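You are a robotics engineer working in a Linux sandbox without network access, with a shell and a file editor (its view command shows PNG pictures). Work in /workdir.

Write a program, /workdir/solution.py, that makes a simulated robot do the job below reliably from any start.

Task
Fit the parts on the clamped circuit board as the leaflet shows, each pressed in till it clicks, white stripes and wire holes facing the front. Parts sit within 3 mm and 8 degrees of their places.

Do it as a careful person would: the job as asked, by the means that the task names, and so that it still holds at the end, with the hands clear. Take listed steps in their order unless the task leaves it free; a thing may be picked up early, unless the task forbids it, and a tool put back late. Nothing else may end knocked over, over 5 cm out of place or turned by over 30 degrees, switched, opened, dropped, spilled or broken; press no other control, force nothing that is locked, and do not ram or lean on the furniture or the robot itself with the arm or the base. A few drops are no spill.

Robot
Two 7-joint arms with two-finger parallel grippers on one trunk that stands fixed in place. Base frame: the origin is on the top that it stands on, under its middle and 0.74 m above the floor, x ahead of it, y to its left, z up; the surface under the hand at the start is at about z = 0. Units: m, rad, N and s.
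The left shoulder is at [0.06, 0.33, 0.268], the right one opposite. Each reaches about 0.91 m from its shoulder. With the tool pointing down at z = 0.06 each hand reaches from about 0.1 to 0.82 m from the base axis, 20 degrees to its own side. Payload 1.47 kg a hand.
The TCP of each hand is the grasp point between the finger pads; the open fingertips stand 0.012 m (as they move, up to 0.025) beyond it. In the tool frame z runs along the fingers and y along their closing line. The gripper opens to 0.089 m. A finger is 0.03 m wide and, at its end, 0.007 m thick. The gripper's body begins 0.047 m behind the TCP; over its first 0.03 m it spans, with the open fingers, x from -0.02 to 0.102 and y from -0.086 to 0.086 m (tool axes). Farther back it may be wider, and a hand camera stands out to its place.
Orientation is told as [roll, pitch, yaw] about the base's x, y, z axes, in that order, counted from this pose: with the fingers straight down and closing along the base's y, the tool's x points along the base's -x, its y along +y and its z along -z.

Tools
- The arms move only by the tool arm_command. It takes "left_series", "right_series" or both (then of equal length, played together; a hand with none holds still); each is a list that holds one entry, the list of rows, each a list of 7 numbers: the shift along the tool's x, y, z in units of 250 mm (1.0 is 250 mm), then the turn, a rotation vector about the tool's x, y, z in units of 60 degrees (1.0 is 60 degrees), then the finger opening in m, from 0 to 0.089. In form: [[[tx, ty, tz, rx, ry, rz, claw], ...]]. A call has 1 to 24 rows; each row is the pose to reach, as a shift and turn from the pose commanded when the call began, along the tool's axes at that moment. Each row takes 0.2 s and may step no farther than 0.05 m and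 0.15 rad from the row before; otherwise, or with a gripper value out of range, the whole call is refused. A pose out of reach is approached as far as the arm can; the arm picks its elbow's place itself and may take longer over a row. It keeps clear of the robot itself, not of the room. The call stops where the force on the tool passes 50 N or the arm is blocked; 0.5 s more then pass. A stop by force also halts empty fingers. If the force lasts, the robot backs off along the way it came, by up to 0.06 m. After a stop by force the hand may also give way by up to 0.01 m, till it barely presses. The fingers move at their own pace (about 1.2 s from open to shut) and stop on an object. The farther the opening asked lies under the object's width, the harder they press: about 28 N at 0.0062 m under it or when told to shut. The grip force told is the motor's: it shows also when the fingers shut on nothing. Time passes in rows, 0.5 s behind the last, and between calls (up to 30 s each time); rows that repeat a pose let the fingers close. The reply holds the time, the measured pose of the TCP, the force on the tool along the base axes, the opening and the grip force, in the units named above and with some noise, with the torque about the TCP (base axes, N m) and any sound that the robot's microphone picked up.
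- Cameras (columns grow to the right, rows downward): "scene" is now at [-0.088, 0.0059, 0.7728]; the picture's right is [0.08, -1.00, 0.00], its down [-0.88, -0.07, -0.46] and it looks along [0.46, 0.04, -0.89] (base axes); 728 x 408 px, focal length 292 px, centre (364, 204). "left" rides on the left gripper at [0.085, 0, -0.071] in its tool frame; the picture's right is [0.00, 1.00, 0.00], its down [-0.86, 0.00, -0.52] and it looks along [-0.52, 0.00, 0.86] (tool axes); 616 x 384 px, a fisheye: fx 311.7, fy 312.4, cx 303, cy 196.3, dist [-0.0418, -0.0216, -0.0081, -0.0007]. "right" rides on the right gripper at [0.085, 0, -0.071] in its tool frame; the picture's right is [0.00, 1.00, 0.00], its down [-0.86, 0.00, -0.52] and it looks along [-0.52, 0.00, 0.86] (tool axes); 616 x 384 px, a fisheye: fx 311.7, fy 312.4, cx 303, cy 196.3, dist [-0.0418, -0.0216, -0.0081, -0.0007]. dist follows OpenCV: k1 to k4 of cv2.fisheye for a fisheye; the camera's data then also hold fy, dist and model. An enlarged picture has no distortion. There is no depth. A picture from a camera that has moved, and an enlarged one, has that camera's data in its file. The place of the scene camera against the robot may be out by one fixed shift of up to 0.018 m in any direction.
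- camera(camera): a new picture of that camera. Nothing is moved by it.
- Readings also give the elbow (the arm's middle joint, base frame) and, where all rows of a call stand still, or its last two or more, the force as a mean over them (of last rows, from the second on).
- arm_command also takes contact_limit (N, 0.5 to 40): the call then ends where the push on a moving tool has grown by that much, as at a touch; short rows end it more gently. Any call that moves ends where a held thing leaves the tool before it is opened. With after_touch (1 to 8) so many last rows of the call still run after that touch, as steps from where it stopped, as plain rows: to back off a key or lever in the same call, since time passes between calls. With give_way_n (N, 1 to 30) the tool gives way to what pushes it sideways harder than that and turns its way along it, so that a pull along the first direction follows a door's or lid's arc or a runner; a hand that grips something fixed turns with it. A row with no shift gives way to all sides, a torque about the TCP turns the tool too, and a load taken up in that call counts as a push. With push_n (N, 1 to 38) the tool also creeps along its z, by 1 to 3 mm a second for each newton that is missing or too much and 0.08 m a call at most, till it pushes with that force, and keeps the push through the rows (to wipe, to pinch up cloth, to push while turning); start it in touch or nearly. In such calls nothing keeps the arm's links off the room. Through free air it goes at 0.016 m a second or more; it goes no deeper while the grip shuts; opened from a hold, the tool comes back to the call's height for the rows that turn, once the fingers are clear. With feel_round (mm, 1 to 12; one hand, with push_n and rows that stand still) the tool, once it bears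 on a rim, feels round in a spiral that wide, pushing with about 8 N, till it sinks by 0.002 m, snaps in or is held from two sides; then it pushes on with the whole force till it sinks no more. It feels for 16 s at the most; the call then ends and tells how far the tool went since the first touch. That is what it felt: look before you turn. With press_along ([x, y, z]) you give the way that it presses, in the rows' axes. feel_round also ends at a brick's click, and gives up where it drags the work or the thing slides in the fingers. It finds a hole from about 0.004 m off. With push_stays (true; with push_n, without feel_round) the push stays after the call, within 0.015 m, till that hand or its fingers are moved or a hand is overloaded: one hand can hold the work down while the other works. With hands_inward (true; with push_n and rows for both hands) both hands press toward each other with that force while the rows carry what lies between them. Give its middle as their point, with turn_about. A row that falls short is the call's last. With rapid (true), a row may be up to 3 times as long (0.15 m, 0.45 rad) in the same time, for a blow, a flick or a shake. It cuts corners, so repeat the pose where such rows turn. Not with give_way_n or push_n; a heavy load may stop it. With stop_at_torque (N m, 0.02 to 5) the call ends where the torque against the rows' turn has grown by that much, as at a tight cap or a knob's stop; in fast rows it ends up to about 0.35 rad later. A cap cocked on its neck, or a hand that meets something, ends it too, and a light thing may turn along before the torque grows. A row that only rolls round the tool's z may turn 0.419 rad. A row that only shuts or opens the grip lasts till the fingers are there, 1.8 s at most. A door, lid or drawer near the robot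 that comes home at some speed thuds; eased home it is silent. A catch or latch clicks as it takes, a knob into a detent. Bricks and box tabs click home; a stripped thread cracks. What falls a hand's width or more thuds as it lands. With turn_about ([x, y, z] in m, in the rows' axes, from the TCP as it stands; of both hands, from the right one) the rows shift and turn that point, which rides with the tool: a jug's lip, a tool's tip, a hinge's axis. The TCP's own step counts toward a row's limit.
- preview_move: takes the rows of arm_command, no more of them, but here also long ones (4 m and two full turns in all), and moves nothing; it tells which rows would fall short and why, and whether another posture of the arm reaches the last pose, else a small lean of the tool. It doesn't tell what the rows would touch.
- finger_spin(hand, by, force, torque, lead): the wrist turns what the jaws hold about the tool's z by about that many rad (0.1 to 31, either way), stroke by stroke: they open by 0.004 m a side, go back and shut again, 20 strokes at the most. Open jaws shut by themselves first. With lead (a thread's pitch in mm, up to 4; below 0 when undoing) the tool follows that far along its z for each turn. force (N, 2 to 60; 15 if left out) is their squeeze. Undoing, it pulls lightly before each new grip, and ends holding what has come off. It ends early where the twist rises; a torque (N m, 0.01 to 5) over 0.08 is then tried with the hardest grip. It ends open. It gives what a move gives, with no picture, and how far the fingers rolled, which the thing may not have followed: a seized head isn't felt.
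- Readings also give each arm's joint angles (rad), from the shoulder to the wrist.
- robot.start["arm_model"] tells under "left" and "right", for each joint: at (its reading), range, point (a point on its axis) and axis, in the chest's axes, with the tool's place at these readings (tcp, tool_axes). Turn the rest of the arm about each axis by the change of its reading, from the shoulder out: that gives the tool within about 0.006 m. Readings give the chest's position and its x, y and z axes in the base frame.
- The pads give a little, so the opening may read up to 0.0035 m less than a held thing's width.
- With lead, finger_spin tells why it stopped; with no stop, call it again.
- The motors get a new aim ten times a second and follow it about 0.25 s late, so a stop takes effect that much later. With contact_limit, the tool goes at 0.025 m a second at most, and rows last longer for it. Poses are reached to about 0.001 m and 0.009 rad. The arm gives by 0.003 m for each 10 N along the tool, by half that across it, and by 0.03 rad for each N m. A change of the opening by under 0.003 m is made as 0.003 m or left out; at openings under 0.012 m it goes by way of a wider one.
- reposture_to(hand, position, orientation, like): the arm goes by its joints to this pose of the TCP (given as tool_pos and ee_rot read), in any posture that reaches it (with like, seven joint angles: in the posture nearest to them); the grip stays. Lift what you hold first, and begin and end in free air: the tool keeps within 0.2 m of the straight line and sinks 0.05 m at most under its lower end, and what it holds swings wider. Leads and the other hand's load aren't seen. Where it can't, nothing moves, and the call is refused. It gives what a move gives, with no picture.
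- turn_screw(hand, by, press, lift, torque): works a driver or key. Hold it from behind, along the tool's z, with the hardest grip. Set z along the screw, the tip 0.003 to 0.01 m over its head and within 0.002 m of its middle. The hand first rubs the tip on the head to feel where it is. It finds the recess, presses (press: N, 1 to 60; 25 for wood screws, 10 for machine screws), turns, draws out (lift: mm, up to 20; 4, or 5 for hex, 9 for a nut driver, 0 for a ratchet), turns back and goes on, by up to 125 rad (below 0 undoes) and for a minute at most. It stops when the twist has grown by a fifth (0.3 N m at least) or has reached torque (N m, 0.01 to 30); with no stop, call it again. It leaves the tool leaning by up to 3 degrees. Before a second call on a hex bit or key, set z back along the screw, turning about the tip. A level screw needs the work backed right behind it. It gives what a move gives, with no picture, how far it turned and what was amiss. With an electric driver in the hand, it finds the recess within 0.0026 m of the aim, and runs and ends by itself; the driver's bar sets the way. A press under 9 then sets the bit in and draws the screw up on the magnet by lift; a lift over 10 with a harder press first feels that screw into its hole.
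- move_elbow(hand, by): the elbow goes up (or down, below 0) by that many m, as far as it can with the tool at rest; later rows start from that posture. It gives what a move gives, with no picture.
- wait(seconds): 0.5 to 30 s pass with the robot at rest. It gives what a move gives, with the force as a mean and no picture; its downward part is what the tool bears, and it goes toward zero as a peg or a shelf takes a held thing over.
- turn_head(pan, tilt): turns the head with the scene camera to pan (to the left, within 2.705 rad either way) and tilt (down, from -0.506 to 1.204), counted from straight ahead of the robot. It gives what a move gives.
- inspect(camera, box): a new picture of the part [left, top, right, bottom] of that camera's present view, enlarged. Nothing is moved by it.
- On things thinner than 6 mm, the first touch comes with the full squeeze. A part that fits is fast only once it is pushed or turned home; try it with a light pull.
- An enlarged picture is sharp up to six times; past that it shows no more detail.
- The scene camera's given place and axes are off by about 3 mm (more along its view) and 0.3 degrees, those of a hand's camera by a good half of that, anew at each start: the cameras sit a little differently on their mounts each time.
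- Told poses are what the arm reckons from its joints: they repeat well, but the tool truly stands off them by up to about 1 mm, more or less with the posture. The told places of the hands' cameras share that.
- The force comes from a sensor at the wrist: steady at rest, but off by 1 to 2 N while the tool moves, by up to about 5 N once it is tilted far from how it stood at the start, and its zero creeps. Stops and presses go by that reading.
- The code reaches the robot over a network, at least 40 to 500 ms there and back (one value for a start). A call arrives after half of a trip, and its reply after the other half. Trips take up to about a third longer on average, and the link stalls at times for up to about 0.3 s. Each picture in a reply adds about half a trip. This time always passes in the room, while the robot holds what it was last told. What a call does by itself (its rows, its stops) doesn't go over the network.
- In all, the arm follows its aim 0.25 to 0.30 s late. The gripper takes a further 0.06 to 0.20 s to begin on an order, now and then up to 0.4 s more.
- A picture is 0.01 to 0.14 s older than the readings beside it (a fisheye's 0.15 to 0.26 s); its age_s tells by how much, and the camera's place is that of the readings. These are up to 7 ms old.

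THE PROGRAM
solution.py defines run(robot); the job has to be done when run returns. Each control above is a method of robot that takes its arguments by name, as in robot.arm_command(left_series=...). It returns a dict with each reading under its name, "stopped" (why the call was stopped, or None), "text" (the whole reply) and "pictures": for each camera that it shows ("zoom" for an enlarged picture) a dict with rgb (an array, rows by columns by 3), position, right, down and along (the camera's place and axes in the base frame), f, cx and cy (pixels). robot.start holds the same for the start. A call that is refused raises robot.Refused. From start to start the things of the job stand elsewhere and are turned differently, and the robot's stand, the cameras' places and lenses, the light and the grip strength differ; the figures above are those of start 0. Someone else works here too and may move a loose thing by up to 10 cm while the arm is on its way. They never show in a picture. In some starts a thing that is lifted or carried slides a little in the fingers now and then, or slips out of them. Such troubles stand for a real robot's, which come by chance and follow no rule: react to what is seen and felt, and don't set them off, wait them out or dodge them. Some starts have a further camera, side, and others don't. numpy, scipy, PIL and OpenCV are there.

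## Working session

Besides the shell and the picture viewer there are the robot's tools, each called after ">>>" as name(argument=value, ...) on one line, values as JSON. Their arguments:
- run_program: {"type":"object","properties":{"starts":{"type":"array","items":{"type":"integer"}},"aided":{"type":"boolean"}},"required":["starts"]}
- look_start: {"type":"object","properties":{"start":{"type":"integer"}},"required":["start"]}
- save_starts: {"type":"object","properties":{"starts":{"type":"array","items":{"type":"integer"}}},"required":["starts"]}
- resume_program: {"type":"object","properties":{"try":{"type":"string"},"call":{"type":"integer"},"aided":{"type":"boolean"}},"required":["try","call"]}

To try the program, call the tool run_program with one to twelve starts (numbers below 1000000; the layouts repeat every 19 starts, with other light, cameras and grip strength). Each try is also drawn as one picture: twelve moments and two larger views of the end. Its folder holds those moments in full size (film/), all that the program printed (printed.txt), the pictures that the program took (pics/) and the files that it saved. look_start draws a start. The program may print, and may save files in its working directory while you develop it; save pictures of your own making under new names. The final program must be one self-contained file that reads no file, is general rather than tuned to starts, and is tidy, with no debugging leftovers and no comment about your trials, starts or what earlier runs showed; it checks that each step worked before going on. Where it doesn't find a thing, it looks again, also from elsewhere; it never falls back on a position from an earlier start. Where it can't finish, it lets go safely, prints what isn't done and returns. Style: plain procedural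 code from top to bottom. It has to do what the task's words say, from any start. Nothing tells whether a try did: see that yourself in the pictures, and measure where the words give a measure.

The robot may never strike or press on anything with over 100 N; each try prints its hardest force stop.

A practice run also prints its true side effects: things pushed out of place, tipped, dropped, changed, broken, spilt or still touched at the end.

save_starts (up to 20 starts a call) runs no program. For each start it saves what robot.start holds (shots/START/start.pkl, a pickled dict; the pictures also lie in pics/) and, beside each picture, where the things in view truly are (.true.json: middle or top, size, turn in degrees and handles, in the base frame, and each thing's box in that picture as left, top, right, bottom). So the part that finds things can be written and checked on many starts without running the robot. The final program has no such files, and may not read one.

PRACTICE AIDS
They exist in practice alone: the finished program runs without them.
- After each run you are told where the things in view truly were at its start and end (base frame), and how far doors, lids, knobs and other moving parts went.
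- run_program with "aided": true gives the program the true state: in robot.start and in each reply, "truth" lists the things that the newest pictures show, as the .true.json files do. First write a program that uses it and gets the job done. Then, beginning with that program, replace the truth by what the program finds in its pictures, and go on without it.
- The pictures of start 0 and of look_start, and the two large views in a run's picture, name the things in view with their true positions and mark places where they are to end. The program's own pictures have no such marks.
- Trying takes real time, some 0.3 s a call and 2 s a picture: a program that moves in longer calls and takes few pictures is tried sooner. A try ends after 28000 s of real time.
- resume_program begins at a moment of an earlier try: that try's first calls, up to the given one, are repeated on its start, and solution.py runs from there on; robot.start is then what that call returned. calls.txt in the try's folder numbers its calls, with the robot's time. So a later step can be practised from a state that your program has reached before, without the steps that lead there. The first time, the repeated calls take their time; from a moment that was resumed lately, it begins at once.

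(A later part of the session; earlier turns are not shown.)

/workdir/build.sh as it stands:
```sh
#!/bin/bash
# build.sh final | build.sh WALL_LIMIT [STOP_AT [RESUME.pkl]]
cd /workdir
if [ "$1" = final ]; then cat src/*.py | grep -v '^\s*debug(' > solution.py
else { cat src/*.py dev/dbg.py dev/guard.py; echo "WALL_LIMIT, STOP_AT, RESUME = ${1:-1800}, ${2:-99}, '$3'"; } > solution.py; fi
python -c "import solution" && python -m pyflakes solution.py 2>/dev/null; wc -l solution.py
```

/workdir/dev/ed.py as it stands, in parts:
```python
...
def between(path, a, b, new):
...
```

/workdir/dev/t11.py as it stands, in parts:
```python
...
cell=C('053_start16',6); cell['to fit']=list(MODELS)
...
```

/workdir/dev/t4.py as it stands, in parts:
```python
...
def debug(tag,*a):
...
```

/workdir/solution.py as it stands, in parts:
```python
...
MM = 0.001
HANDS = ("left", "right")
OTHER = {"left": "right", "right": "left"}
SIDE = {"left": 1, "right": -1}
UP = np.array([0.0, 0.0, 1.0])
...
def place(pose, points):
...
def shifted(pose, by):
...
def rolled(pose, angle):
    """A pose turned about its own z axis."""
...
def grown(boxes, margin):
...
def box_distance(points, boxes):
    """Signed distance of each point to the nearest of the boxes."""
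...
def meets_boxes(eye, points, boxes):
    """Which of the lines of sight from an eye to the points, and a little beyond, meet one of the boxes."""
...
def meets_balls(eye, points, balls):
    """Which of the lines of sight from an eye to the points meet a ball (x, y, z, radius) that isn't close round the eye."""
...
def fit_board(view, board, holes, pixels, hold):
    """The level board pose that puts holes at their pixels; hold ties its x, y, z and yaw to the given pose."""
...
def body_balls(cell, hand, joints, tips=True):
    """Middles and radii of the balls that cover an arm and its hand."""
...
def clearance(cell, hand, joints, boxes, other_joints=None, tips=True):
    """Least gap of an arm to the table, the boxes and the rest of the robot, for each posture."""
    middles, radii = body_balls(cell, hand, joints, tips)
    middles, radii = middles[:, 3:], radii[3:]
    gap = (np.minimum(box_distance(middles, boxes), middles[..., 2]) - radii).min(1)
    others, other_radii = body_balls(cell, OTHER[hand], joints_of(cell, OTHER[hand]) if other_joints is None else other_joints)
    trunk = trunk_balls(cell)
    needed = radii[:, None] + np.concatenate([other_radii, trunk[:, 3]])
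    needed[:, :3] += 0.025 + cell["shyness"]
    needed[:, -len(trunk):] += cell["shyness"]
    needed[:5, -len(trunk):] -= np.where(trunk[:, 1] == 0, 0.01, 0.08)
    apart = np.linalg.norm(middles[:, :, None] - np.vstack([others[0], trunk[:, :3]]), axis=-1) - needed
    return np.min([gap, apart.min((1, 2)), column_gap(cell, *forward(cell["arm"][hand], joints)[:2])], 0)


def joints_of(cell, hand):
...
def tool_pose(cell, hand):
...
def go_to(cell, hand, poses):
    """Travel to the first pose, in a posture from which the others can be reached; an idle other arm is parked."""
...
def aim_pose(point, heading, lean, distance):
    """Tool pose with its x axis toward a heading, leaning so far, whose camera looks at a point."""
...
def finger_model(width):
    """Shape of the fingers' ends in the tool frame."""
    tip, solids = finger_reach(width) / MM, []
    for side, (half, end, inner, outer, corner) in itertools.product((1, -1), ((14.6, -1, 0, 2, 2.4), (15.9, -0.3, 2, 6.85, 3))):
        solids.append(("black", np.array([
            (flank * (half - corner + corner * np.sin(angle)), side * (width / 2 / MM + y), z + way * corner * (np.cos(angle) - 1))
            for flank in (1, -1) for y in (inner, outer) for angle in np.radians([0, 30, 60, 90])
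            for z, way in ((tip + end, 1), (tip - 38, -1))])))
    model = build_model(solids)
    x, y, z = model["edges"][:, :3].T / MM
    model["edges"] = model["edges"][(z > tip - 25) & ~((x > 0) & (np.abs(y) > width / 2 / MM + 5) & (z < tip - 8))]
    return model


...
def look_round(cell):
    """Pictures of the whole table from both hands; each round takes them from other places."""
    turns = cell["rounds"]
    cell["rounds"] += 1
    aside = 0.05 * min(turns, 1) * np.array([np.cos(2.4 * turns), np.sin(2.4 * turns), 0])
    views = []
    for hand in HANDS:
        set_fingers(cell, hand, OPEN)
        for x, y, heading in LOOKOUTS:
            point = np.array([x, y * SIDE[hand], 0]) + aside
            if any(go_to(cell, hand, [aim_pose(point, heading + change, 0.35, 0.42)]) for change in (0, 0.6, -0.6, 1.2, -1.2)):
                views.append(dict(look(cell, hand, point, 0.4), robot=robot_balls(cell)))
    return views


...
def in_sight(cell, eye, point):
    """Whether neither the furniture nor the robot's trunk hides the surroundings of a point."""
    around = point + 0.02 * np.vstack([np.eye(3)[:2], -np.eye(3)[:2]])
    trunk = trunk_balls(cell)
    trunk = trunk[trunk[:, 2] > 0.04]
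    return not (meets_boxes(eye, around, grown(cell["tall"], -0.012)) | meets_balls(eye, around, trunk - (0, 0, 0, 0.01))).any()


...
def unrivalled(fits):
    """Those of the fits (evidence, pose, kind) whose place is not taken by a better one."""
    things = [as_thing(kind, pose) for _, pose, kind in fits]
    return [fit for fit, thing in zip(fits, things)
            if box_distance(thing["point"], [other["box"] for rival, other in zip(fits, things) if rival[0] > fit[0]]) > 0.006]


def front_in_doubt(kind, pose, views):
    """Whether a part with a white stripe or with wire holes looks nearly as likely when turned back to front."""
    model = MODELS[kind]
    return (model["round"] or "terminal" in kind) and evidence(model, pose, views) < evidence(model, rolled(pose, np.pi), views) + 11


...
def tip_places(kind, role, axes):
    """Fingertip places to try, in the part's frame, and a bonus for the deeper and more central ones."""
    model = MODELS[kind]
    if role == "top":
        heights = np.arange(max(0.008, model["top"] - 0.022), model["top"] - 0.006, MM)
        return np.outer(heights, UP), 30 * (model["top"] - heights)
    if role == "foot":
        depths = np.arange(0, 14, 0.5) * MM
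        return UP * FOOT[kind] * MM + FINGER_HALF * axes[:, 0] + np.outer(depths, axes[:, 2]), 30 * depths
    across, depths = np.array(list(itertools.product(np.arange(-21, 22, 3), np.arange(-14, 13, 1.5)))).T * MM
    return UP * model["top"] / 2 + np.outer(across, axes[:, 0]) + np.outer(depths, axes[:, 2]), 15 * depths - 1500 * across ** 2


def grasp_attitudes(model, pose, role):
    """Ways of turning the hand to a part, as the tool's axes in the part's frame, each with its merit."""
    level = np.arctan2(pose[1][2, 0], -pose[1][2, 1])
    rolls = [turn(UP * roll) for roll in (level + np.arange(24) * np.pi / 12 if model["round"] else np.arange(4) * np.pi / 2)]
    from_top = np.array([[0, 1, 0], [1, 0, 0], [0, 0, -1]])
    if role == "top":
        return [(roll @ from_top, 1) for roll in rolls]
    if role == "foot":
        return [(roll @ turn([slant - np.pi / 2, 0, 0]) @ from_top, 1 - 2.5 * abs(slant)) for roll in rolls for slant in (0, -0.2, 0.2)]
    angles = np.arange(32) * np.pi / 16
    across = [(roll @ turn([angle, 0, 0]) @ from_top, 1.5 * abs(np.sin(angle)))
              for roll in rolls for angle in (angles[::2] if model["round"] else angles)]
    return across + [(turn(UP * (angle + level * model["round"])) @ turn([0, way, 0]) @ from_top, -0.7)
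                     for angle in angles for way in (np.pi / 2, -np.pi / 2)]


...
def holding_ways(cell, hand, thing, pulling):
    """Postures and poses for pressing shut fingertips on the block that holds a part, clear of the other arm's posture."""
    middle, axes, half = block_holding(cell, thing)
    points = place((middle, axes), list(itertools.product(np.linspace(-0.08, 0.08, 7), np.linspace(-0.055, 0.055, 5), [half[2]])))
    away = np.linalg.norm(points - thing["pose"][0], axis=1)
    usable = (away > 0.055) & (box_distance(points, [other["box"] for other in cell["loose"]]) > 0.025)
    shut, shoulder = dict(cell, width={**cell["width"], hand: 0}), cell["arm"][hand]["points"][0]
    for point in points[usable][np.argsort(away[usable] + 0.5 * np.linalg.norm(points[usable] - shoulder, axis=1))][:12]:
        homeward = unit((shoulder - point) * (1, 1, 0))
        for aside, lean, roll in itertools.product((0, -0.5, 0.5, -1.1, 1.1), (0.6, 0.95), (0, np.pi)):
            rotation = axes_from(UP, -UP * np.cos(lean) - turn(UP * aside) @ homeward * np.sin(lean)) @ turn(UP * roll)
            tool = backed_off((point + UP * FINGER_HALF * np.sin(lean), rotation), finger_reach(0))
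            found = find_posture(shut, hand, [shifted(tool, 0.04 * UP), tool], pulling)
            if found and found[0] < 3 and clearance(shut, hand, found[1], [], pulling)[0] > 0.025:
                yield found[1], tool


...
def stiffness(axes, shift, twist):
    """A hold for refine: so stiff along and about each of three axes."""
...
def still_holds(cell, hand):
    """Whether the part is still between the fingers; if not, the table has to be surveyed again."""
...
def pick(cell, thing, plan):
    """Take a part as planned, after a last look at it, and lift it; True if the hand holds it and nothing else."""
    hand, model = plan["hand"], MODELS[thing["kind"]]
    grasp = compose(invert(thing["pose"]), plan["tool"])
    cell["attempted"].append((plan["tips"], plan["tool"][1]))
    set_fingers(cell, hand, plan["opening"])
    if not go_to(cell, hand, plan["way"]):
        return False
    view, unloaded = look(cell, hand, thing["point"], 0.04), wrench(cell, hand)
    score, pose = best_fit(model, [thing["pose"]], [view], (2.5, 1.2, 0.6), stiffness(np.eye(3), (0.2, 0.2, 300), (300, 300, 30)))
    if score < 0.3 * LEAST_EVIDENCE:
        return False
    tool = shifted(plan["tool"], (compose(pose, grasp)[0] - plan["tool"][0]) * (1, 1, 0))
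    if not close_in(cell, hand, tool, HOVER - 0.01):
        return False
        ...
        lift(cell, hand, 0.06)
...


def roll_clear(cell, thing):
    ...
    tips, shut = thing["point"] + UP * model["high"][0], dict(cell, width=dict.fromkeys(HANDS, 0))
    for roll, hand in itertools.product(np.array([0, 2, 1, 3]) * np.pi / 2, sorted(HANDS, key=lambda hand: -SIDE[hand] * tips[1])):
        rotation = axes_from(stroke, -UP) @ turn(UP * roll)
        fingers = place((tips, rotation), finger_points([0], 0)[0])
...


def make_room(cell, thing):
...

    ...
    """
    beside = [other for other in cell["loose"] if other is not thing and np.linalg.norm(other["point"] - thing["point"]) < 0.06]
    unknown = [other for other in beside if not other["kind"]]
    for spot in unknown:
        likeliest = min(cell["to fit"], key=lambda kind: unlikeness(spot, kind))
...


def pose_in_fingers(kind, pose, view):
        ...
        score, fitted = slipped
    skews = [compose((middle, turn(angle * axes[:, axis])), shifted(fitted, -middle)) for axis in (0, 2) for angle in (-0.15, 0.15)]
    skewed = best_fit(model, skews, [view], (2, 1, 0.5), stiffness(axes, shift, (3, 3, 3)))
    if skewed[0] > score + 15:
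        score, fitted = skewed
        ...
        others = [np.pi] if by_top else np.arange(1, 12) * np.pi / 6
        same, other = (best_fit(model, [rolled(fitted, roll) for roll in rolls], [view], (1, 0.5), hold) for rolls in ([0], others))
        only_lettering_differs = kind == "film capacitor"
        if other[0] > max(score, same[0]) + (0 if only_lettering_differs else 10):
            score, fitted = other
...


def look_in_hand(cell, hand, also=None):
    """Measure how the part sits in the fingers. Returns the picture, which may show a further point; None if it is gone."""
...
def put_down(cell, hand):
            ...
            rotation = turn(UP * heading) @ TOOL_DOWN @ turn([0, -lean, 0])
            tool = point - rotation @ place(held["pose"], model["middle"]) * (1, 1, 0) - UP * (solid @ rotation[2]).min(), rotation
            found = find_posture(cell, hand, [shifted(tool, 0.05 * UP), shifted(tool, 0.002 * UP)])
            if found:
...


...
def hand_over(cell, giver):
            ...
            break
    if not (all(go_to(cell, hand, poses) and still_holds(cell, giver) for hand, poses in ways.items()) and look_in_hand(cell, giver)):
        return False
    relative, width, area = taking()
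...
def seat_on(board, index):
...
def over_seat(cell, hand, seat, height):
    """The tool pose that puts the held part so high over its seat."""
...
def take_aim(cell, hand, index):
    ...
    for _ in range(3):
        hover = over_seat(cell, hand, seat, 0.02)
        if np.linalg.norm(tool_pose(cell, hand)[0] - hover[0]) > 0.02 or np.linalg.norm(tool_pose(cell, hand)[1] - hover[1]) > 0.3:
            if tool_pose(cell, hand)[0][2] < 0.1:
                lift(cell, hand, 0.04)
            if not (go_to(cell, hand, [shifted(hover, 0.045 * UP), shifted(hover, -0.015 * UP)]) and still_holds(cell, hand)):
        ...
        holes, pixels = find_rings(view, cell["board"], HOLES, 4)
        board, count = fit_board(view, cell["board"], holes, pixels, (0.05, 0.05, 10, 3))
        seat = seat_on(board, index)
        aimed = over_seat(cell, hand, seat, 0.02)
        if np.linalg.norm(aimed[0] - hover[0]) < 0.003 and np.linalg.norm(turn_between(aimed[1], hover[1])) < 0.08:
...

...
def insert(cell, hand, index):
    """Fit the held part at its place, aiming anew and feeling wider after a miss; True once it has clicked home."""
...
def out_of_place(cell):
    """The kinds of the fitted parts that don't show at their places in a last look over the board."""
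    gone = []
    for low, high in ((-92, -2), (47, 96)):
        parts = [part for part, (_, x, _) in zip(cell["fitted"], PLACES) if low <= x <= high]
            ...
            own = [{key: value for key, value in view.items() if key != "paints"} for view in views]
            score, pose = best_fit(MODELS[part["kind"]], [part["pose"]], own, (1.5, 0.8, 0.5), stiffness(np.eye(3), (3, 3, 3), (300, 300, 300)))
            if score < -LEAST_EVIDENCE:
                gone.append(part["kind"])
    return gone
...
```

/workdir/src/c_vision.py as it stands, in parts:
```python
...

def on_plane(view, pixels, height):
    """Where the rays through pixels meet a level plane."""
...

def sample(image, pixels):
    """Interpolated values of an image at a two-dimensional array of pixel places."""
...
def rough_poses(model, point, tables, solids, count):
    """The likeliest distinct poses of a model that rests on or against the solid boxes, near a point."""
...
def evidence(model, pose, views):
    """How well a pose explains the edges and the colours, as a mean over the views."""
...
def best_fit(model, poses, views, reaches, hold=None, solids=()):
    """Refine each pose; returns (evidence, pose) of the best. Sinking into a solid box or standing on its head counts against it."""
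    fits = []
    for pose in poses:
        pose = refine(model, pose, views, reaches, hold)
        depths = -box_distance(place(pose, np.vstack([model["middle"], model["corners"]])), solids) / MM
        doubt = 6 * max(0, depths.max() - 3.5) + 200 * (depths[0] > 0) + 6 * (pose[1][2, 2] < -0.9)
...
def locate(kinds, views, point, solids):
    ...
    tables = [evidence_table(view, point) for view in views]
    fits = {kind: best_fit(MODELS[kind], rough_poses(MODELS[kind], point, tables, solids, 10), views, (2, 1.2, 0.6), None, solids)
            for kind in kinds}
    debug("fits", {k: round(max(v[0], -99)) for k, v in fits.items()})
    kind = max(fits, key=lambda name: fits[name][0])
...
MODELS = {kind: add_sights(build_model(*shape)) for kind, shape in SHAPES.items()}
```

```bash
cd /workdir; cat > /tmp/e.py <<'E'
import sys; sys.path.insert(0,'dev'); from ed import *
between(V,'def on_plane(','def sample(','')
sub(V,'''    """Refine each pose; returns (evidence, pose) of the best. Sinking into a solid box or standing on its head counts against it."""
''','''    """Refine each pose; returns (evidence, pose) of the best.

    Sinking into a solid box or standing on its head counts against a pose.
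    """
''')
sub(V,'''    fits = {kind: best_fit(MODELS[kind], rough_poses(MODELS[kind], point, tables, solids, 10), views, (2, 1.2, 0.6), None, solids)
            for kind in kinds}
''','''    guesses = {kind: rough_poses(MODELS[kind], point, tables, solids, 10) for kind in kinds}
    fits = {kind: best_fit(MODELS[kind], guesses[kind], views, (2, 1.2, 0.6), None, solids) for kind in kinds}
''')
sub(A,'''    others, other_radii = body_balls(cell, OTHER[hand], joints_of(cell, OTHER[hand]) if other_joints is None else other_joints)
''','''    other_joints = joints_of(cell, OTHER[hand]) if other_joints is None else other_joints
    others, other_radii = body_balls(cell, OTHER[hand], other_joints)
''')
sub(C,'''    for side, (half, end, inner, outer, corner) in itertools.product((1, -1), ((14.6, -1, 0, 2, 2.4), (15.9, -0.3, 2, 6.85, 3))):
        solids.append(("black", np.array([
            (flank * (half - corner + corner * np.sin(angle)), side * (width / 2 / MM + y), z + way * corner * (np.cos(angle) - 1))
''','''    pad, back = (14.6, -1, 0, 2, 2.4), (15.9, -0.3, 2, 6.85, 3)
    for side, (half, end, inner, outer, corner) in itertools.product((1, -1), (pad, back)):
        solids.append(("black", np.array([
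            (flank * (half - corner + corner * np.sin(angle)), side * (width / 2 / MM + y),
             z + way * corner * (np.cos(angle) - 1))
''')
sub(S,'''            if any(go_to(cell, hand, [aim_pose(point, heading + change, 0.35, 0.42)]) for change in (0, 0.6, -0.6, 1.2, -1.2)):
''','''            poses = [aim_pose(point, heading + change, 0.35, 0.42) for change in (0, 0.6, -0.6, 1.2, -1.2)]
            if any(go_to(cell, hand, [pose]) for pose in poses):
''')
sub(F,'''    trunk = trunk[trunk[:, 2] > 0.04]
    return not (meets_boxes(eye, around, grown(cell["tall"], -0.012)) | meets_balls(eye, around, trunk - (0, 0, 0, 0.01))).any()
''','''    trunk = trunk[trunk[:, 2] > 0.04] - (0, 0, 0, 0.01)
    return not (meets_boxes(eye, around, grown(cell["tall"], -0.012)) | meets_balls(eye, around, trunk)).any()
''')
sub(F,'''    return [fit for fit, thing in zip(fits, things)
            if box_distance(thing["point"], [other["box"] for rival, other in zip(fits, things) if rival[0] > fit[0]]) > 0.006]
''','''    better = [[thing["box"] for rival, thing in zip(fits, things) if rival[0] > fit[0]] for fit in fits]
    return [fit for fit, thing, boxes in zip(fits, things, better) if box_distance(thing["point"], boxes) > 0.006]
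''')
sub(F,'''    return (model["round"] or "terminal" in kind) and evidence(model, pose, views) < evidence(model, rolled(pose, np.pi), views) + 11
''','''    has_front = model["round"] or "terminal" in kind
    return has_front and evidence(model, pose, views) < evidence(model, rolled(pose, np.pi), views) + 11
''')
sub(G,'''    return UP * model["top"] / 2 + np.outer(across, axes[:, 0]) + np.outer(depths, axes[:, 2]), 15 * depths - 1500 * across ** 2
''','''    tips = UP * model["top"] / 2 + np.outer(across, axes[:, 0]) + np.outer(depths, axes[:, 2])
    return tips, 15 * depths - 1500 * across ** 2
''')
sub(G,'''@ from_top, 1 - 2.5 * abs(slant)) for roll in rolls for slant in (0, -0.2, 0.2)]
''','''@ from_top, 1 - 2.5 * abs(slant))
                for roll in rolls for slant in (0, -0.2, 0.2)]
''')
sub(G,'''    points = place((middle, axes), list(itertools.product(np.linspace(-0.08, 0.08, 7), np.linspace(-0.055, 0.055, 5), [half[2]])))
''','''    grid = itertools.product(np.linspace(-0.08, 0.08, 7), np.linspace(-0.055, 0.055, 5), [half[2]])
    points = place((middle, axes), list(grid))
''')
sub(G,'''    score, pose = best_fit(model, [thing["pose"]], [view], (2.5, 1.2, 0.6), stiffness(np.eye(3), (0.2, 0.2, 300), (300, 300, 30)))
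''','''    on_its_floor = stiffness(np.eye(3), (0.2, 0.2, 300), (300, 300, 30))
    score, pose = best_fit(model, [thing["pose"]], [view], (2.5, 1.2, 0.6), on_its_floor)
''')
sub(G,'''    for roll, hand in itertools.product(np.array([0, 2, 1, 3]) * np.pi / 2, sorted(HANDS, key=lambda hand: -SIDE[hand] * tips[1])):
''','''    nearer_first = sorted(HANDS, key=lambda hand: -SIDE[hand] * tips[1])
    for roll, hand in itertools.product(np.array([0, 2, 1, 3]) * np.pi / 2, nearer_first):
''')
sub(G,'''    beside = [other for other in cell["loose"] if other is not thing and np.linalg.norm(other["point"] - thing["point"]) < 0.06]
''','''    beside = [other for other in cell["loose"]
              if other is not thing and np.linalg.norm(other["point"] - thing["point"]) < 0.06]
''')
sub(G,'''shifted(fitted, -middle)) for axis in (0, 2) for angle in (-0.15, 0.15)]
''','''shifted(fitted, -middle))
             for axis in (0, 2) for angle in (-0.15, 0.15)]
''')
sub(G,'''(1, 0.5), hold) for rolls in ([0], others))
''','''(1, 0.5), hold)
                       for rolls in ([0], others))
''')
sub(G,'''            tool = point - rotation @ place(held["pose"], model["middle"]) * (1, 1, 0) - UP * (solid @ rotation[2]).min(), rotation
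''','''            aside = rotation @ place(held["pose"], model["middle"]) * (1, 1, 0)
            tool = point - aside - UP * (solid @ rotation[2]).min(), rotation
''')
sub(I,'''    if not (all(go_to(cell, hand, poses) and still_holds(cell, giver) for hand, poses in ways.items()) and look_in_hand(cell, giver)):
''','''    met = all(go_to(cell, hand, poses) and still_holds(cell, giver) for hand, poses in ways.items())
    if not (met and look_in_hand(cell, giver)):
''')
sub(I,'''        hover = over_seat(cell, hand, seat, 0.02)
        if np.linalg.norm(tool_pose(cell, hand)[0] - hover[0]) > 0.02 or np.linalg.norm(tool_pose(cell, hand)[1] - hover[1]) > 0.3:
            if tool_pose(cell, hand)[0][2] < 0.1:
''','''        tool, hover = tool_pose(cell, hand), over_seat(cell, hand, seat, 0.02)
        if np.linalg.norm(tool[0] - hover[0]) > 0.02 or np.linalg.norm(tool[1] - hover[1]) > 0.3:
            if tool[0][2] < 0.1:
''')
sub(I,'''        board, count = fit_board(view, cell["board"], holes, pixels, (0.05, 0.05, 10, 3))
        seat = seat_on(board, index)
        debug("aim", count, ''','''        seat = seat_on(fit_board(view, cell["board"], holes, pixels, (0.05, 0.05, 10, 3))[0], index)
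        debug("aim", len(holes), ''')
sub(I,'''    gone = []
''','''    gone, hold = [], stiffness(np.eye(3), (3, 3, 3), (300, 300, 300))
''')
sub(I,'''            score, pose = best_fit(MODELS[part["kind"]], [part["pose"]], own, (1.5, 0.8, 0.5), stiffness(np.eye(3), (3, 3, 3), (300, 300, 300)))
            debug("closing", part["kind"], round(score), (pose[0] - part["pose"][0]) / MM)
''','''            score, _ = best_fit(MODELS[part["kind"]], [part["pose"]], own, (1.5, 0.8, 0.5), hold)
            debug("closing", part["kind"], round(score), (_[0] - part["pose"][0]) / MM)
''')
E
python /tmp/e.py; sed -n 1,22p src/c_vision.py; ./build.sh final; awk 'length>126' solution.py | wc -l; diff -r keep/src055 src | grep -c '^>' ; cd dev; export OMP_NUM_THREADS=1 OPENBLAS_NUM_THREADS=1; python t11.py | head -4
```

```text
# ---------------------------------------------------------------- fitting shapes to pictures

def project(view, points):
    local = (np.asarray(points) - view["at"]) @ view["axes"]
    return view["centre"] + view["f"] * local[..., :2] / local[..., 2:]


def in_picture(view, pixels, margin=3):
    return ((pixels > margin) & (pixels < np.array(view["rgb"].shape[1::-1]) - margin)).all(-1)


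def sample(image, pixels):
    """Interpolated values of an image at a two-dimensional array of pixel places."""
    return cv2.remap(image, pixels.astype(np.float32), None, cv2.INTER_LINEAR, borderMode=cv2.BORDER_REPLICATE)


def shades(view, blur):
    """The picture on a logarithmic scale, blurred by so many pixels."""
    key = "shades", round(blur, 1)
    if key not in view:
2102 solution.py
0
48
ring choke [0.081 0.209 0.008] [-0.78  -0.61  -0.144]
0 ('top', 'foot') 0 None 0.0
0 ('anyhow',) 30 None 3.2
-0.008 ('top', 'foot') 0 None 0.0
```

```bash
cd /workdir; ./build.sh 4000; cp -r src keep/src056
```

```text
2214 solution.py
```

>>> run_program(starts=[110,112,113,114,115,116,117,118,119,120,122,123])

```text
start 110: the program ran to its end; ended at 1429 s after 970 calls; force stops 0; side effects: none; picture: runs/056_start110/film.png
truly, at the start (base frame, m): mains terminal middle [0.275, 0.149, 0.007], turned -38.0 degrees; film capacitor middle [0.499, 0.009, 0.006], turned -148.0 degrees; ring choke middle [0.488, 0.287, 0.009], turned -100.0 degrees; dimming module middle [0.209, 0.019, 0.008], turned -96.0 degrees; bulk capacitor middle [0.207, 0.101, 0.011], turned -23.0 degrees; bulk capacitor middle [0.187, 0.15, 0.011], turned 0.0 degrees; power transformer middle [0.497, -0.058, 0.017], turned -103.0 degrees; transistor cooler middle [0.424, 0.362, 0.011], turned 141.0 degrees; output capacitor middle [0.484, -0.174, 0.008], turned 91.0 degrees; output capacitor middle [0.343, -0.13, 0.008], turned 68.0 degrees; output terminal middle [0.545, -0.28, 0.007], turned -23.0 degrees; left kitting block middle [0.309, 0.357, 0.006], turned -88.0 degrees; right kitting block middle [0.37, -0.23, 0.006], turned -90.0 degrees; leaflet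 middle [0.639, -0.014, 0.133], turned -89.0 degrees
truly, at the end (base frame, m): mains terminal middle [0.346, 0.142, 0.03], turned -90.0 degrees; film capacitor middle [0.408, 0.142, 0.031], turned -90.0 degrees; ring choke middle [0.408, 0.096, 0.035], turned -90.0 degrees; dimming module middle [0.35, 0.096, 0.03], turned -90.0 degrees; bulk capacitor middle [0.352, 0.052, 0.039], turned -90.0 degrees; bulk capacitor middle [0.41, 0.052, 0.039], turned -90.0 degrees; power transformer middle [0.406, 0.003, 0.036], turned -90.0 degrees; transistor cooler middle [0.346, 0.003, 0.036], turned -90.0 degrees; output capacitor middle [0.384, -0.046, 0.034], turned -90.0 degrees; output capacitor middle [0.42, -0.046, 0.034], turned -90.0 degrees; output terminal middle [0.346, -0.046, 0.03], turned -90.0 degrees; left kitting block middle [0.309, 0.357, 0.006], turned -88.0 degrees
All parts are fitted and clicked home.

start 112: the program ran to its end; ended at 1258 s after 854 calls; force stops 0; side effects: none; picture: runs/056_start112/film.png
truly, at the start (base frame, m): mains terminal middle [0.56, 0.398, 0.007], turned -86.0 degrees; film capacitor middle [0.38, -0.3, 0.006], turned -32.0 degrees; ring choke middle [0.191, 0.453, 0.009], turned -129.0 degrees; dimming module middle [0.259, 0.065, 0.008], turned 82.0 degrees; bulk capacitor middle [0.261, 0.131, 0.011], turned -173.0 degrees; bulk capacitor middle [0.49, 0.381, 0.014], turned 1.0 degrees; power transformer middle [0.254, -0.328, 0.017], turned -114.0 degrees; transistor cooler middle [0.449, 0.265, 0.01], turned 162.0 degrees; output capacitor middle [0.266, 0.025, 0.008], turned 31.0 degrees; output capacitor middle [0.485, -0.053, 0.008], turned 137.0 degrees; output terminal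 middle [0.233, -0.064, 0.007], turned -74.0 degrees; left kitting block middle [0.37, 0.38, 0.006], turned -90.0 degrees; leaflet middle [0.628, 0.096, 0.133], turned -91.0 degrees; right kitting block middle [0.37, -0.18, 0.006], turned -90.0 degrees; emptied bin middle [0.705, 0.62, 0.038], turned -93.0 degrees
truly, at the end (base frame, m): mains terminal middle [0.346, 0.192, 0.03], turned -91.0 degrees; film capacitor middle [0.408, 0.192, 0.031], turned -90.0 degrees; ring choke middle [0.408, 0.146, 0.035], turned -90.0 degrees; dimming module middle [0.35, 0.146, 0.03], turned -90.0 degrees; bulk capacitor middle [0.352, 0.102, 0.039], turned -90.0 degrees; bulk capacitor middle [0.41, 0.102, 0.039], turned -90.0 degrees; power transformer middle [0.406, 0.053, 0.036], turned -90.0 degrees; transistor cooler middle [0.346, 0.053, 0.036], turned -90.0 degrees; output capacitor middle [0.384, 0.004, 0.034], turned -90.0 degrees; output capacitor middle [0.42, 0.004, 0.034], turned -90.0 degrees; output terminal middle [0.346, 0.004, 0.03], turned -90.0 degrees; left kitting block middle [0.37, 0.38, 0.006], turned -90.0 degrees
All parts are fitted and clicked home.

start 113: the program ran to its end; ended at 1296 s after 921 calls; force stops 0; side effects: none; picture: runs/056_start113/film.png
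truly, at the start (base frame, m): mains terminal middle [0.388, 0.371, 0.007], turned 21.0 degrees; film capacitor middle [0.278, -0.034, 0.006], turned 166.0 degrees; ring choke middle [0.484, 0.059, 0.009], turned -72.0 degrees; dimming module middle [0.105, -0.191, 0.008], turned -52.0 degrees; bulk capacitor middle [0.22, -0.011, 0.011], turned -28.0 degrees; bulk capacitor middle [0.224, 0.221, 0.011], turned 90.0 degrees; power transformer middle [0.185, -0.421, 0.017], turned -60.0 degrees; transistor cooler middle [0.132, 0.191, 0.008], turned 160.0 degrees; output capacitor middle [0.51, -0.295, 0.008], turned 68.0 degrees; output capacitor middle [0.284, -0.139, 0.008], turned 73.0 degrees; output terminal middle [0.498, -0.166, 0.007], turned -37.0 degrees; leaflet middle [0.649, -0.008, 0.133], turned -88.0 degrees; left kitting block middle [0.37, 0.23, 0.006], turned -90.0 degrees; right kitting block middle [0.37, -0.33, 0.006], turned -90.0 degrees; board carton middle [0.71, -0.55, 0.06], turned -86.0 degrees
truly, at the end (base frame, m): mains terminal middle [0.346, 0.042, 0.03], turned -90.0 degrees; film capacitor middle [0.408, 0.042, 0.031], turned -90.0 degrees; ring choke middle [0.408, -0.004, 0.035], turned -90.0 degrees; dimming module middle [0.35, -0.004, 0.03], turned -90.0 degrees; bulk capacitor middle [0.41, -0.048, 0.039], turned -90.0 degrees; bulk capacitor middle [0.352, -0.047, 0.039], turned -90.0 degrees; power transformer middle [0.406, -0.097, 0.036], turned -90.0 degrees; transistor cooler middle [0.346, -0.097, 0.036], turned -91.0 degrees; output capacitor middle [0.384, -0.146, 0.034], turned -90.0 degrees; output capacitor middle [0.42, -0.146, 0.034], turned -90.0 degrees; output terminal middle [0.346, -0.146, 0.03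], turned -90.0 degrees
All parts are fitted and clicked home.

start 114: the program ran to its end; ended at 1184 s after 704 calls; force stops 0; side effects: none; picture: runs/056_start114/film.png
truly, at the start (base frame, m): mains terminal middle [0.511, 0.345, 0.007], turned -59.0 degrees; film capacitor middle [0.534, -0.359, 0.006], turned -132.0 degrees; ring choke middle [0.269, 0.161, 0.009], turned -43.0 degrees; dimming module middle [0.147, -0.123, 0.008], turned 166.0 degrees; bulk capacitor middle [0.241, 0.293, 0.011], turned -129.0 degrees; bulk capacitor middle [0.29, 0.419, 0.011], turned 179.0 degrees; power transformer middle [0.5, -0.077, 0.017], turned -163.0 degrees; transistor cooler middle [0.433, 0.161, 0.012], turned 123.0 degrees; output capacitor middle [0.201, -0.2, 0.008], turned -145.0 degrees; output capacitor middle [0.25, -0.146, 0.008], turned 36.0 degrees; output terminal middle [0.498, -0.132, 0.007], turned -88.0 degrees; left kitting block middle [0.37, 0.28, 0.006], turned -90.0 degrees; right kitting block middle [0.37, -0.28, 0.006], turned -90.0 degrees; leaflet middle [0.656, -0.072, 0.133], turned -85.0 degrees
truly, at the end (base frame, m): mains terminal middle [0.346, 0.092, 0.03], turned -90.0 degrees; film capacitor middle [0.408, 0.092, 0.031], turned -90.0 degrees; ring choke middle [0.408, 0.046, 0.035], turned -89.0 degrees; dimming module middle [0.35, 0.046, 0.03], turned -90.0 degrees; bulk capacitor middle [0.41, 0.002, 0.039], turned -90.0 degrees; bulk capacitor middle [0.352, 0.002, 0.039], turned -90.0 degrees; power transformer middle [0.406, -0.047, 0.036], turned -90.0 degrees; transistor cooler middle [0.346, -0.047, 0.036], turned -89.0 degrees; output capacitor middle [0.384, -0.096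, 0.034], turned -90.0 degrees; output capacitor middle [0.42, -0.096, 0.034], turned -90.0 degrees; output terminal middle [0.346, -0.096, 0.03], turned -90.0 degrees
All parts are fitted and clicked home.

start 115: the program ran to its end; ended at 2483 s after 1399 calls; force stops 0; side effects: none; picture: runs/056_start115/film.png
truly, at the start (base frame, m): mains terminal middle [0.182, 0.307, 0.007], turned 16.0 degrees; film capacitor middle [0.339, 0.004, 0.014], turned -171.0 degrees; ring choke middle [0.386, 0.326, 0.009], turned 165.0 degrees; dimming module middle [0.154, -0.02, 0.008], turned 43.0 degrees; bulk capacitor middle [0.272, 0.283, 0.011], turned -112.0 degrees; bulk capacitor middle [0.385, 0.586, 0.011], turned 99.0 degrees; power transformer middle [0.154, 0.133, 0.017], turned -39.0 degrees; transistor cooler middle [0.222, 0.174, 0.008], turned -33.0 degrees; output capacitor middle [0.269, 0.0, 0.008], turned 11.0 degrees; output capacitor middle [0.257, -0.159, 0.008], turned 86.0 degrees; output terminal middle [0.108, -0.163, 0.007], turned 63.0 degrees; leaflet middle [0.613, 0.046, 0.133], turned -88.0 degrees; left kitting block middle [0.37, 0.43, 0.006], turned -90.0 degrees; right kitting block middle [0.37, -0.13, 0.006], turned -90.0 degrees
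truly, at the end (base frame, m): mains terminal middle [0.346, 0.242, 0.03], turned -90.0 degrees; film capacitor middle [0.408, 0.242, 0.031], turned -90.0 degrees; ring choke middle [0.408, 0.196, 0.035], turned -90.0 degrees; dimming module middle [0.35, 0.196, 0.03], turned -90.0 degrees; bulk capacitor middle [0.352, 0.152, 0.039], turned -90.0 degrees; bulk capacitor middle [0.41, 0.151, 0.039], turned -90.0 degrees; power transformer middle [0.406, 0.103, 0.036], turned -90.0 degrees; transistor cooler middle [0.346, 0.103, 0.036], turned -90.0 degrees; output capacitor middle [0.384, 0.055, 0.034], turned -90.0 degrees; output capacitor middle [0.42, 0.054, 0.034], turned -90.0 degrees; output terminal middle [0.346, 0.054, 0.03], turned -90.0 degrees; left kitting block middle [0.37, 0.43, 0.006], turned -90.0 degrees
All parts are fitted and clicked home.

start 116: the program ran to its end; ended at 1246 s after 770 calls; force stops 0; side effects: none; picture: runs/056_start116/film.png
truly, at the start (base frame, m): mains terminal middle [0.51, -0.059, 0.007], turned -55.0 degrees; film capacitor middle [0.507, -0.334, 0.006], turned -115.0 degrees; ring choke middle [0.13, 0.078, 0.009], turned -132.0 degrees; dimming module middle [0.138, -0.467, 0.008], turned -36.0 degrees; bulk capacitor middle [0.512, -0.13, 0.011], turned 99.0 degrees; bulk capacitor middle [0.379, 0.259, 0.011], turned -88.0 degrees; power transformer middle [0.628, -0.439, 0.017], turned -133.0 degrees; transistor cooler middle [0.489, 0.001, 0.008], turned 108.0 degrees; output capacitor middle [0.336, -0.523, 0.008], turned 145.0 degrees; output capacitor middle [0.212, -0.223, 0.008], turned 46.0 degrees; output terminal middle [0.267, -0.162, 0.007], turned 49.0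 degrees; right kitting block middle [0.37, -0.43, 0.006], turned -90.0 degrees; left kitting block middle [0.37, 0.13, 0.006], turned -90.0 degrees; leaflet middle [0.674, -0.111, 0.133], turned -100.0 degrees; board carton middle [0.71, -0.65, 0.06], turned -86.0 degrees
truly, at the end (base frame, m): mains terminal middle [0.346, -0.058, 0.03], turned -90.0 degrees; film capacitor middle [0.408, -0.058, 0.031], turned -90.0 degrees; ring choke middle [0.408, -0.104, 0.035], turned -89.0 degrees; dimming module middle [0.35, -0.104, 0.03], turned -90.0 degrees; bulk capacitor middle [0.352, -0.148, 0.039], turned -90.0 degrees; bulk capacitor middle [0.41, -0.148, 0.039], turned -90.0 degrees; power transformer middle [0.406, -0.197, 0.036], turned -90.0 degrees; transistor cooler middle [0.346, -0.197, 0.036], turned -89.0 degrees; output capacitor middle [0.42, -0.245, 0.034], turned -90.0 degrees; output capacitor middle [0.384, -0.246, 0.034], turned -90.0 degrees; output terminal middle [0.346, -0.246, 0.03], turned -90.0 degrees; right kitting block middle [0.37, -0.43, 0.006], turned -90.0 degrees
All parts are fitted and clicked home.

start 117: the program ran to its end; ended at 1133 s after 758 calls; force stops 0; side effects: none; picture: runs/056_start117/film.png
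truly, at the start (base frame, m): mains terminal middle [0.162, 0.021, 0.007], turned 16.0 degrees; film capacitor middle [0.258, -0.473, 0.006], turned -115.0 degrees; ring choke middle [0.416, 0.283, 0.009], turned -41.0 degrees; dimming module middle [0.496, -0.363, 0.008], turned 7.0 degrees; bulk capacitor middle [0.119, -0.07, 0.011], turned 144.0 degrees; bulk capacitor middle [0.391, 0.085, 0.011], turned 2.0 degrees; power transformer middle [0.394, -0.204, 0.017], turned 34.0 degrees; transistor cooler middle [0.397, -0.072, 0.008], turned -86.0 degrees; output capacitor middle [0.156, -0.054, 0.008], turned -177.0 degrees; output capacitor middle [0.364, -0.153, 0.008], turned 130.0 degrees; output terminal middle [0.319, -0.459, 0.007], turned 47.0 degrees; leaflet middle [0.548, 0.0, 0.133], turned -86.0 degrees; right kitting block middle [0.27, -0.33, 0.006], turned -90.0 degrees; left kitting block middle [0.27, 0.23, 0.006], turned -90.0 degrees; board carton middle [0.61, -0.55, 0.06], turned -86.0 degrees
truly, at the end (base frame, m): mains terminal middle [0.246, 0.042, 0.03], turned -90.0 degrees; film capacitor middle [0.308, 0.042, 0.031], turned -90.0 degrees; ring choke middle [0.308, -0.004, 0.035], turned -90.0 degrees; dimming module middle [0.25, -0.004, 0.03], turned -90.0 degrees; bulk capacitor middle [0.252, -0.048, 0.039], turned -90.0 degrees; bulk capacitor middle [0.31, -0.048, 0.039], turned -90.0 degrees; power transformer middle [0.306, -0.097, 0.036], turned -90.0 degrees; transistor cooler middle [0.246, -0.097, 0.036], turned -90.0 degrees; output capacitor middle [0.284, -0.146, 0.034], turned -90.0 degrees; output capacitor middle [0.32, -0.146, 0.034], turned -90.0 degrees; output terminal middle [0.246, -0.146, 0.03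], turned -90.0 degrees; right kitting block middle [0.27, -0.33, 0.006], turned -90.0 degrees
All parts are fitted and clicked home.

start 118: the program ran to its end; ended at 1640 s after 935 calls; force stops 0; side effects: none; picture: runs/056_start118/film.png
truly, at the start (base frame, m): mains terminal middle [0.281, 0.133, 0.007], turned -177.0 degrees; film capacitor middle [0.284, 0.068, 0.006], turned 100.0 degrees; ring choke middle [0.198, 0.268, 0.009], turned 132.0 degrees; dimming module middle [0.118, -0.091, 0.008], turned 124.0 degrees; bulk capacitor middle [0.532, 0.426, 0.011], turned 139.0 degrees; bulk capacitor middle [0.13, 0.419, 0.011], turned 6.0 degrees; power transformer middle [0.226, 0.074, 0.017], turned 63.0 degrees; transistor cooler middle [0.208, 0.185, 0.008], turned -162.0 degrees; output capacitor middle [0.509, -0.239, 0.008], turned -41.0 degrees; output capacitor middle [0.249, -0.219, 0.008], turned 78.0 degrees; output terminal middle [0.491, -0.026, 0.007], turned 46.0 degrees; right kitting block middle [0.37, -0.13, 0.006], turned -90.0 degrees; left kitting block middle [0.37, 0.43, 0.006], turned -90.0 degrees; leaflet middle [0.675, 0.153, 0.133], turned -95.0 degrees
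truly, at the end (base frame, m): mains terminal middle [0.346, 0.242, 0.03], turned -90.0 degrees; film capacitor middle [0.408, 0.242, 0.031], turned -90.0 degrees; ring choke middle [0.408, 0.196, 0.035], turned -90.0 degrees; dimming module middle [0.35, 0.196, 0.03], turned -90.0 degrees; bulk capacitor middle [0.41, 0.152, 0.039], turned -90.0 degrees; bulk capacitor middle [0.352, 0.152, 0.039], turned -90.0 degrees; power transformer middle [0.406, 0.103, 0.036], turned -90.0 degrees; transistor cooler middle [0.346, 0.103, 0.036], turned -90.0 degrees; output capacitor middle [0.42, 0.054, 0.034], turned -90.0 degrees; output capacitor middle [0.384, 0.054, 0.034], turned -90.0 degrees; output terminal middle [0.346, 0.054, 0.03], turned -90.0 degrees; left kitting block middle [0.37, 0.43, 0.006], turned -90.0 degrees
All parts are fitted and clicked home.

start 119: the program ran to its end; ended at 1976 s after 1067 calls; force stops 0; side effects: none; picture: runs/056_start119/film.png
truly, at the start (base frame, m): mains terminal middle [0.133, 0.23, 0.007], turned -90.0 degrees; film capacitor middle [0.053, -0.22, 0.006], turned -92.0 degrees; ring choke middle [0.361, 0.231, 0.013], turned 32.0 degrees; dimming module middle [0.239, -0.31, 0.008], turned 51.0 degrees; bulk capacitor middle [0.407, 0.314, 0.011], turned -170.0 degrees; bulk capacitor middle [0.135, 0.102, 0.011], turned -9.0 degrees; power transformer middle [0.317, -0.061, 0.019], turned 136.0 degrees; transistor cooler middle [0.413, 0.444, 0.008], turned -151.0 degrees; output capacitor middle [0.393, -0.248, 0.008], turned -109.0 degrees; output capacitor middle [0.41, 0.088, 0.008], turned -173.0 degrees; output terminal middle [0.371, 0.129, 0.007], turned -39.0 degrees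; leaflet middle [0.556, 0.166, 0.133], turned -92.0 degrees; left kitting block middle [0.27, 0.38, 0.006], turned -90.0 degrees; right kitting block middle [0.27, -0.18, 0.006], turned -90.0 degrees; emptied bin middle [0.605, 0.62, 0.038], turned -93.0 degrees
truly, at the end (base frame, m): mains terminal middle [0.246, 0.192, 0.03], turned -90.0 degrees; film capacitor middle [0.308, 0.192, 0.031], turned -90.0 degrees; ring choke middle [0.308, 0.146, 0.035], turned -89.0 degrees; dimming module middle [0.25, 0.146, 0.03], turned -90.0 degrees; bulk capacitor middle [0.252, 0.102, 0.039], turned -90.0 degrees; bulk capacitor middle [0.31, 0.102, 0.039], turned -90.0 degrees; power transformer middle [0.306, 0.053, 0.036], turned -90.0 degrees; transistor cooler middle [0.246, 0.053, 0.036], turned -90.0 degrees; output capacitor middle [0.32, 0.004, 0.034], turned -90.0 degrees; output capacitor middle [0.284, 0.004, 0.034], turned -90.0 degrees; output terminal middle [0.246, 0.004, 0.03], turned -90.0 degrees; left kitting block middle [0.27, 0.38, 0.006], turned -90.0 degrees
All parts are fitted and clicked home.

start 120: the program ran to its end; ended at 1078 s after 735 calls; force stops 0; side effects: none; picture: runs/056_start120/film.png
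truly, at the start (base frame, m): mains terminal middle [0.458, 0.03, 0.007], turned 93.0 degrees; film capacitor middle [0.45, -0.398, 0.006], turned -106.0 degrees; ring choke middle [0.391, 0.4, 0.015], turned -65.0 degrees; dimming module middle [0.28, -0.145, 0.016], turned 73.0 degrees; bulk capacitor middle [0.553, 0.156, 0.011], turned 91.0 degrees; bulk capacitor middle [0.406, 0.119, 0.017], turned 3.0 degrees; power transformer middle [0.471, -0.295, 0.017], turned 55.0 degrees; transistor cooler middle [0.431, 0.2, 0.008], turned 78.0 degrees; output capacitor middle [0.237, -0.386, 0.008], turned -28.0 degrees; output capacitor middle [0.201, -0.248, 0.008], turned -122.0 degrees; output terminal middle [0.188, -0.039, 0.007], turned -146.0 degrees; leaflet middle [0.613, -0.095, 0.133], turned -91.0 degrees; right kitting block middle [0.32, -0.267, 0.006], turned -87.0 degrees; left kitting block middle [0.298, 0.316, 0.006], turned -91.0 degrees
truly, at the end (base frame, m): mains terminal middle [0.296, 0.092, 0.03], turned -90.0 degrees; film capacitor middle [0.358, 0.092, 0.031], turned -90.0 degrees; ring choke middle [0.358, 0.046, 0.035], turned -90.0 degrees; dimming module middle [0.3, 0.046, 0.03], turned -90.0 degrees; bulk capacitor middle [0.36, 0.002, 0.039], turned -90.0 degrees; bulk capacitor middle [0.302, 0.002, 0.039], turned -90.0 degrees; power transformer middle [0.356, -0.047, 0.036], turned -90.0 degrees; transistor cooler middle [0.296, -0.047, 0.036], turned -90.0 degrees; output capacitor middle [0.37, -0.096, 0.034], turned -90.0 degrees; output capacitor middle [0.334, -0.096, 0.034], turned -90.0 degrees; output terminal middle [0.296, -0.096, 0.03], turned -90.0 degrees
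All parts are fitted and clicked home.

start 122: the program ran to its end; ended at 1468 s after 851 calls; force stops 0; side effects: none; picture: runs/056_start122/film.png
truly, at the start (base frame, m): mains terminal middle [0.461, -0.039, 0.009], turned -76.0 degrees; film capacitor middle [0.482, -0.21, 0.006], turned 62.0 degrees; ring choke middle [0.261, 0.077, 0.009], turned 45.0 degrees; dimming module middle [0.144, -0.215, 0.008], turned 111.0 degrees; bulk capacitor middle [0.471, 0.352, 0.011], turned 40.0 degrees; bulk capacitor middle [0.37, 0.326, 0.014], turned 59.0 degrees; power transformer middle [0.268, -0.206, 0.017], turned -180.0 degrees; transistor cooler middle [0.556, 0.187, 0.008], turned -25.0 degrees; output capacitor middle [0.218, -0.206, 0.008], turned -97.0 degrees; output capacitor middle [0.289, -0.055, 0.008], turned 158.0 degrees; output terminal middle [0.47, 0.007, 0.007], turned 100.0 degrees; leaflet middle [0.62, -0.074, 0.133], turned -89.0 degrees; right kitting block middle [0.37, -0.33, 0.006], turned -90.0 degrees; left kitting block middle [0.335, 0.236, 0.006], turned -97.0 degrees
truly, at the end (base frame, m): mains terminal middle [0.346, 0.042, 0.03], turned -90.0 degrees; film capacitor middle [0.408, 0.042, 0.031], turned -90.0 degrees; ring choke middle [0.408, -0.004, 0.035], turned -90.0 degrees; dimming module middle [0.35, -0.004, 0.03], turned -90.0 degrees; bulk capacitor middle [0.352, -0.048, 0.039], turned -90.0 degrees; bulk capacitor middle [0.41, -0.048, 0.039], turned -90.0 degrees; power transformer middle [0.406, -0.097, 0.036], turned -90.0 degrees; transistor cooler middle [0.346, -0.097, 0.036], turned -90.0 degrees; output capacitor middle [0.42, -0.146, 0.034], turned -90.0 degrees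; output capacitor middle [0.384, -0.147, 0.034], turned -90.0 degrees; output terminal middle [0.346, -0.146, 0.03], turned -90.0 degrees
All parts are fitted and clicked home.

start 123: the program ran to its end; ended at 1462 s after 907 calls; force stops 0; side effects: none; picture: runs/056_start123/film.png
truly, at the start (base frame, m): mains terminal middle [0.386, 0.36, 0.007], turned 147.0 degrees; film capacitor middle [0.264, -0.084, 0.006], turned 112.0 degrees; ring choke middle [0.453, 0.107, 0.013], turned 97.0 degrees; dimming module middle [0.486, -0.153, 0.008], turned 120.0 degrees; bulk capacitor middle [0.081, 0.227, 0.011], turned -2.0 degrees; bulk capacitor middle [0.464, -0.015, 0.016], turned -19.0 degrees; power transformer middle [0.566, -0.425, 0.017], turned -71.0 degrees; transistor cooler middle [0.568, 0.264, 0.008], turned -117.0 degrees; output capacitor middle [0.391, -0.417, 0.008], turned -176.0 degrees; output capacitor middle [0.5, -0.11, 0.008], turned -169.0 degrees; output terminal middle [0.528, -0.261, 0.007], turned -63.0 degrees; left kitting block middle [0.37, 0.23, 0.006], turned -90.0 degrees; leaflet middle [0.638, 0.005, 0.133], turned -91.0 degrees; right kitting block middle [0.37, -0.33, 0.006], turned -90.0 degrees
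truly, at the end (base frame, m): mains terminal middle [0.346, 0.042, 0.03], turned -90.0 degrees; film capacitor middle [0.408, 0.042, 0.031], turned -90.0 degrees; ring choke middle [0.408, -0.004, 0.035], turned -90.0 degrees; dimming module middle [0.35, -0.004, 0.03], turned -90.0 degrees; bulk capacitor middle [0.41, -0.048, 0.039], turned -90.0 degrees; bulk capacitor middle [0.352, -0.048, 0.039], turned -90.0 degrees; power transformer middle [0.406, -0.097, 0.036], turned -90.0 degrees; transistor cooler middle [0.346, -0.097, 0.036], turned -90.0 degrees; output capacitor middle [0.384, -0.147, 0.034], turned -90.0 degrees; output capacitor middle [0.42, -0.146, 0.034], turned -90.0 degrees; output terminal middle [0.346, -0.146, 0.03], turned -90.0 degrees
All parts are fitted and clicked home.
```

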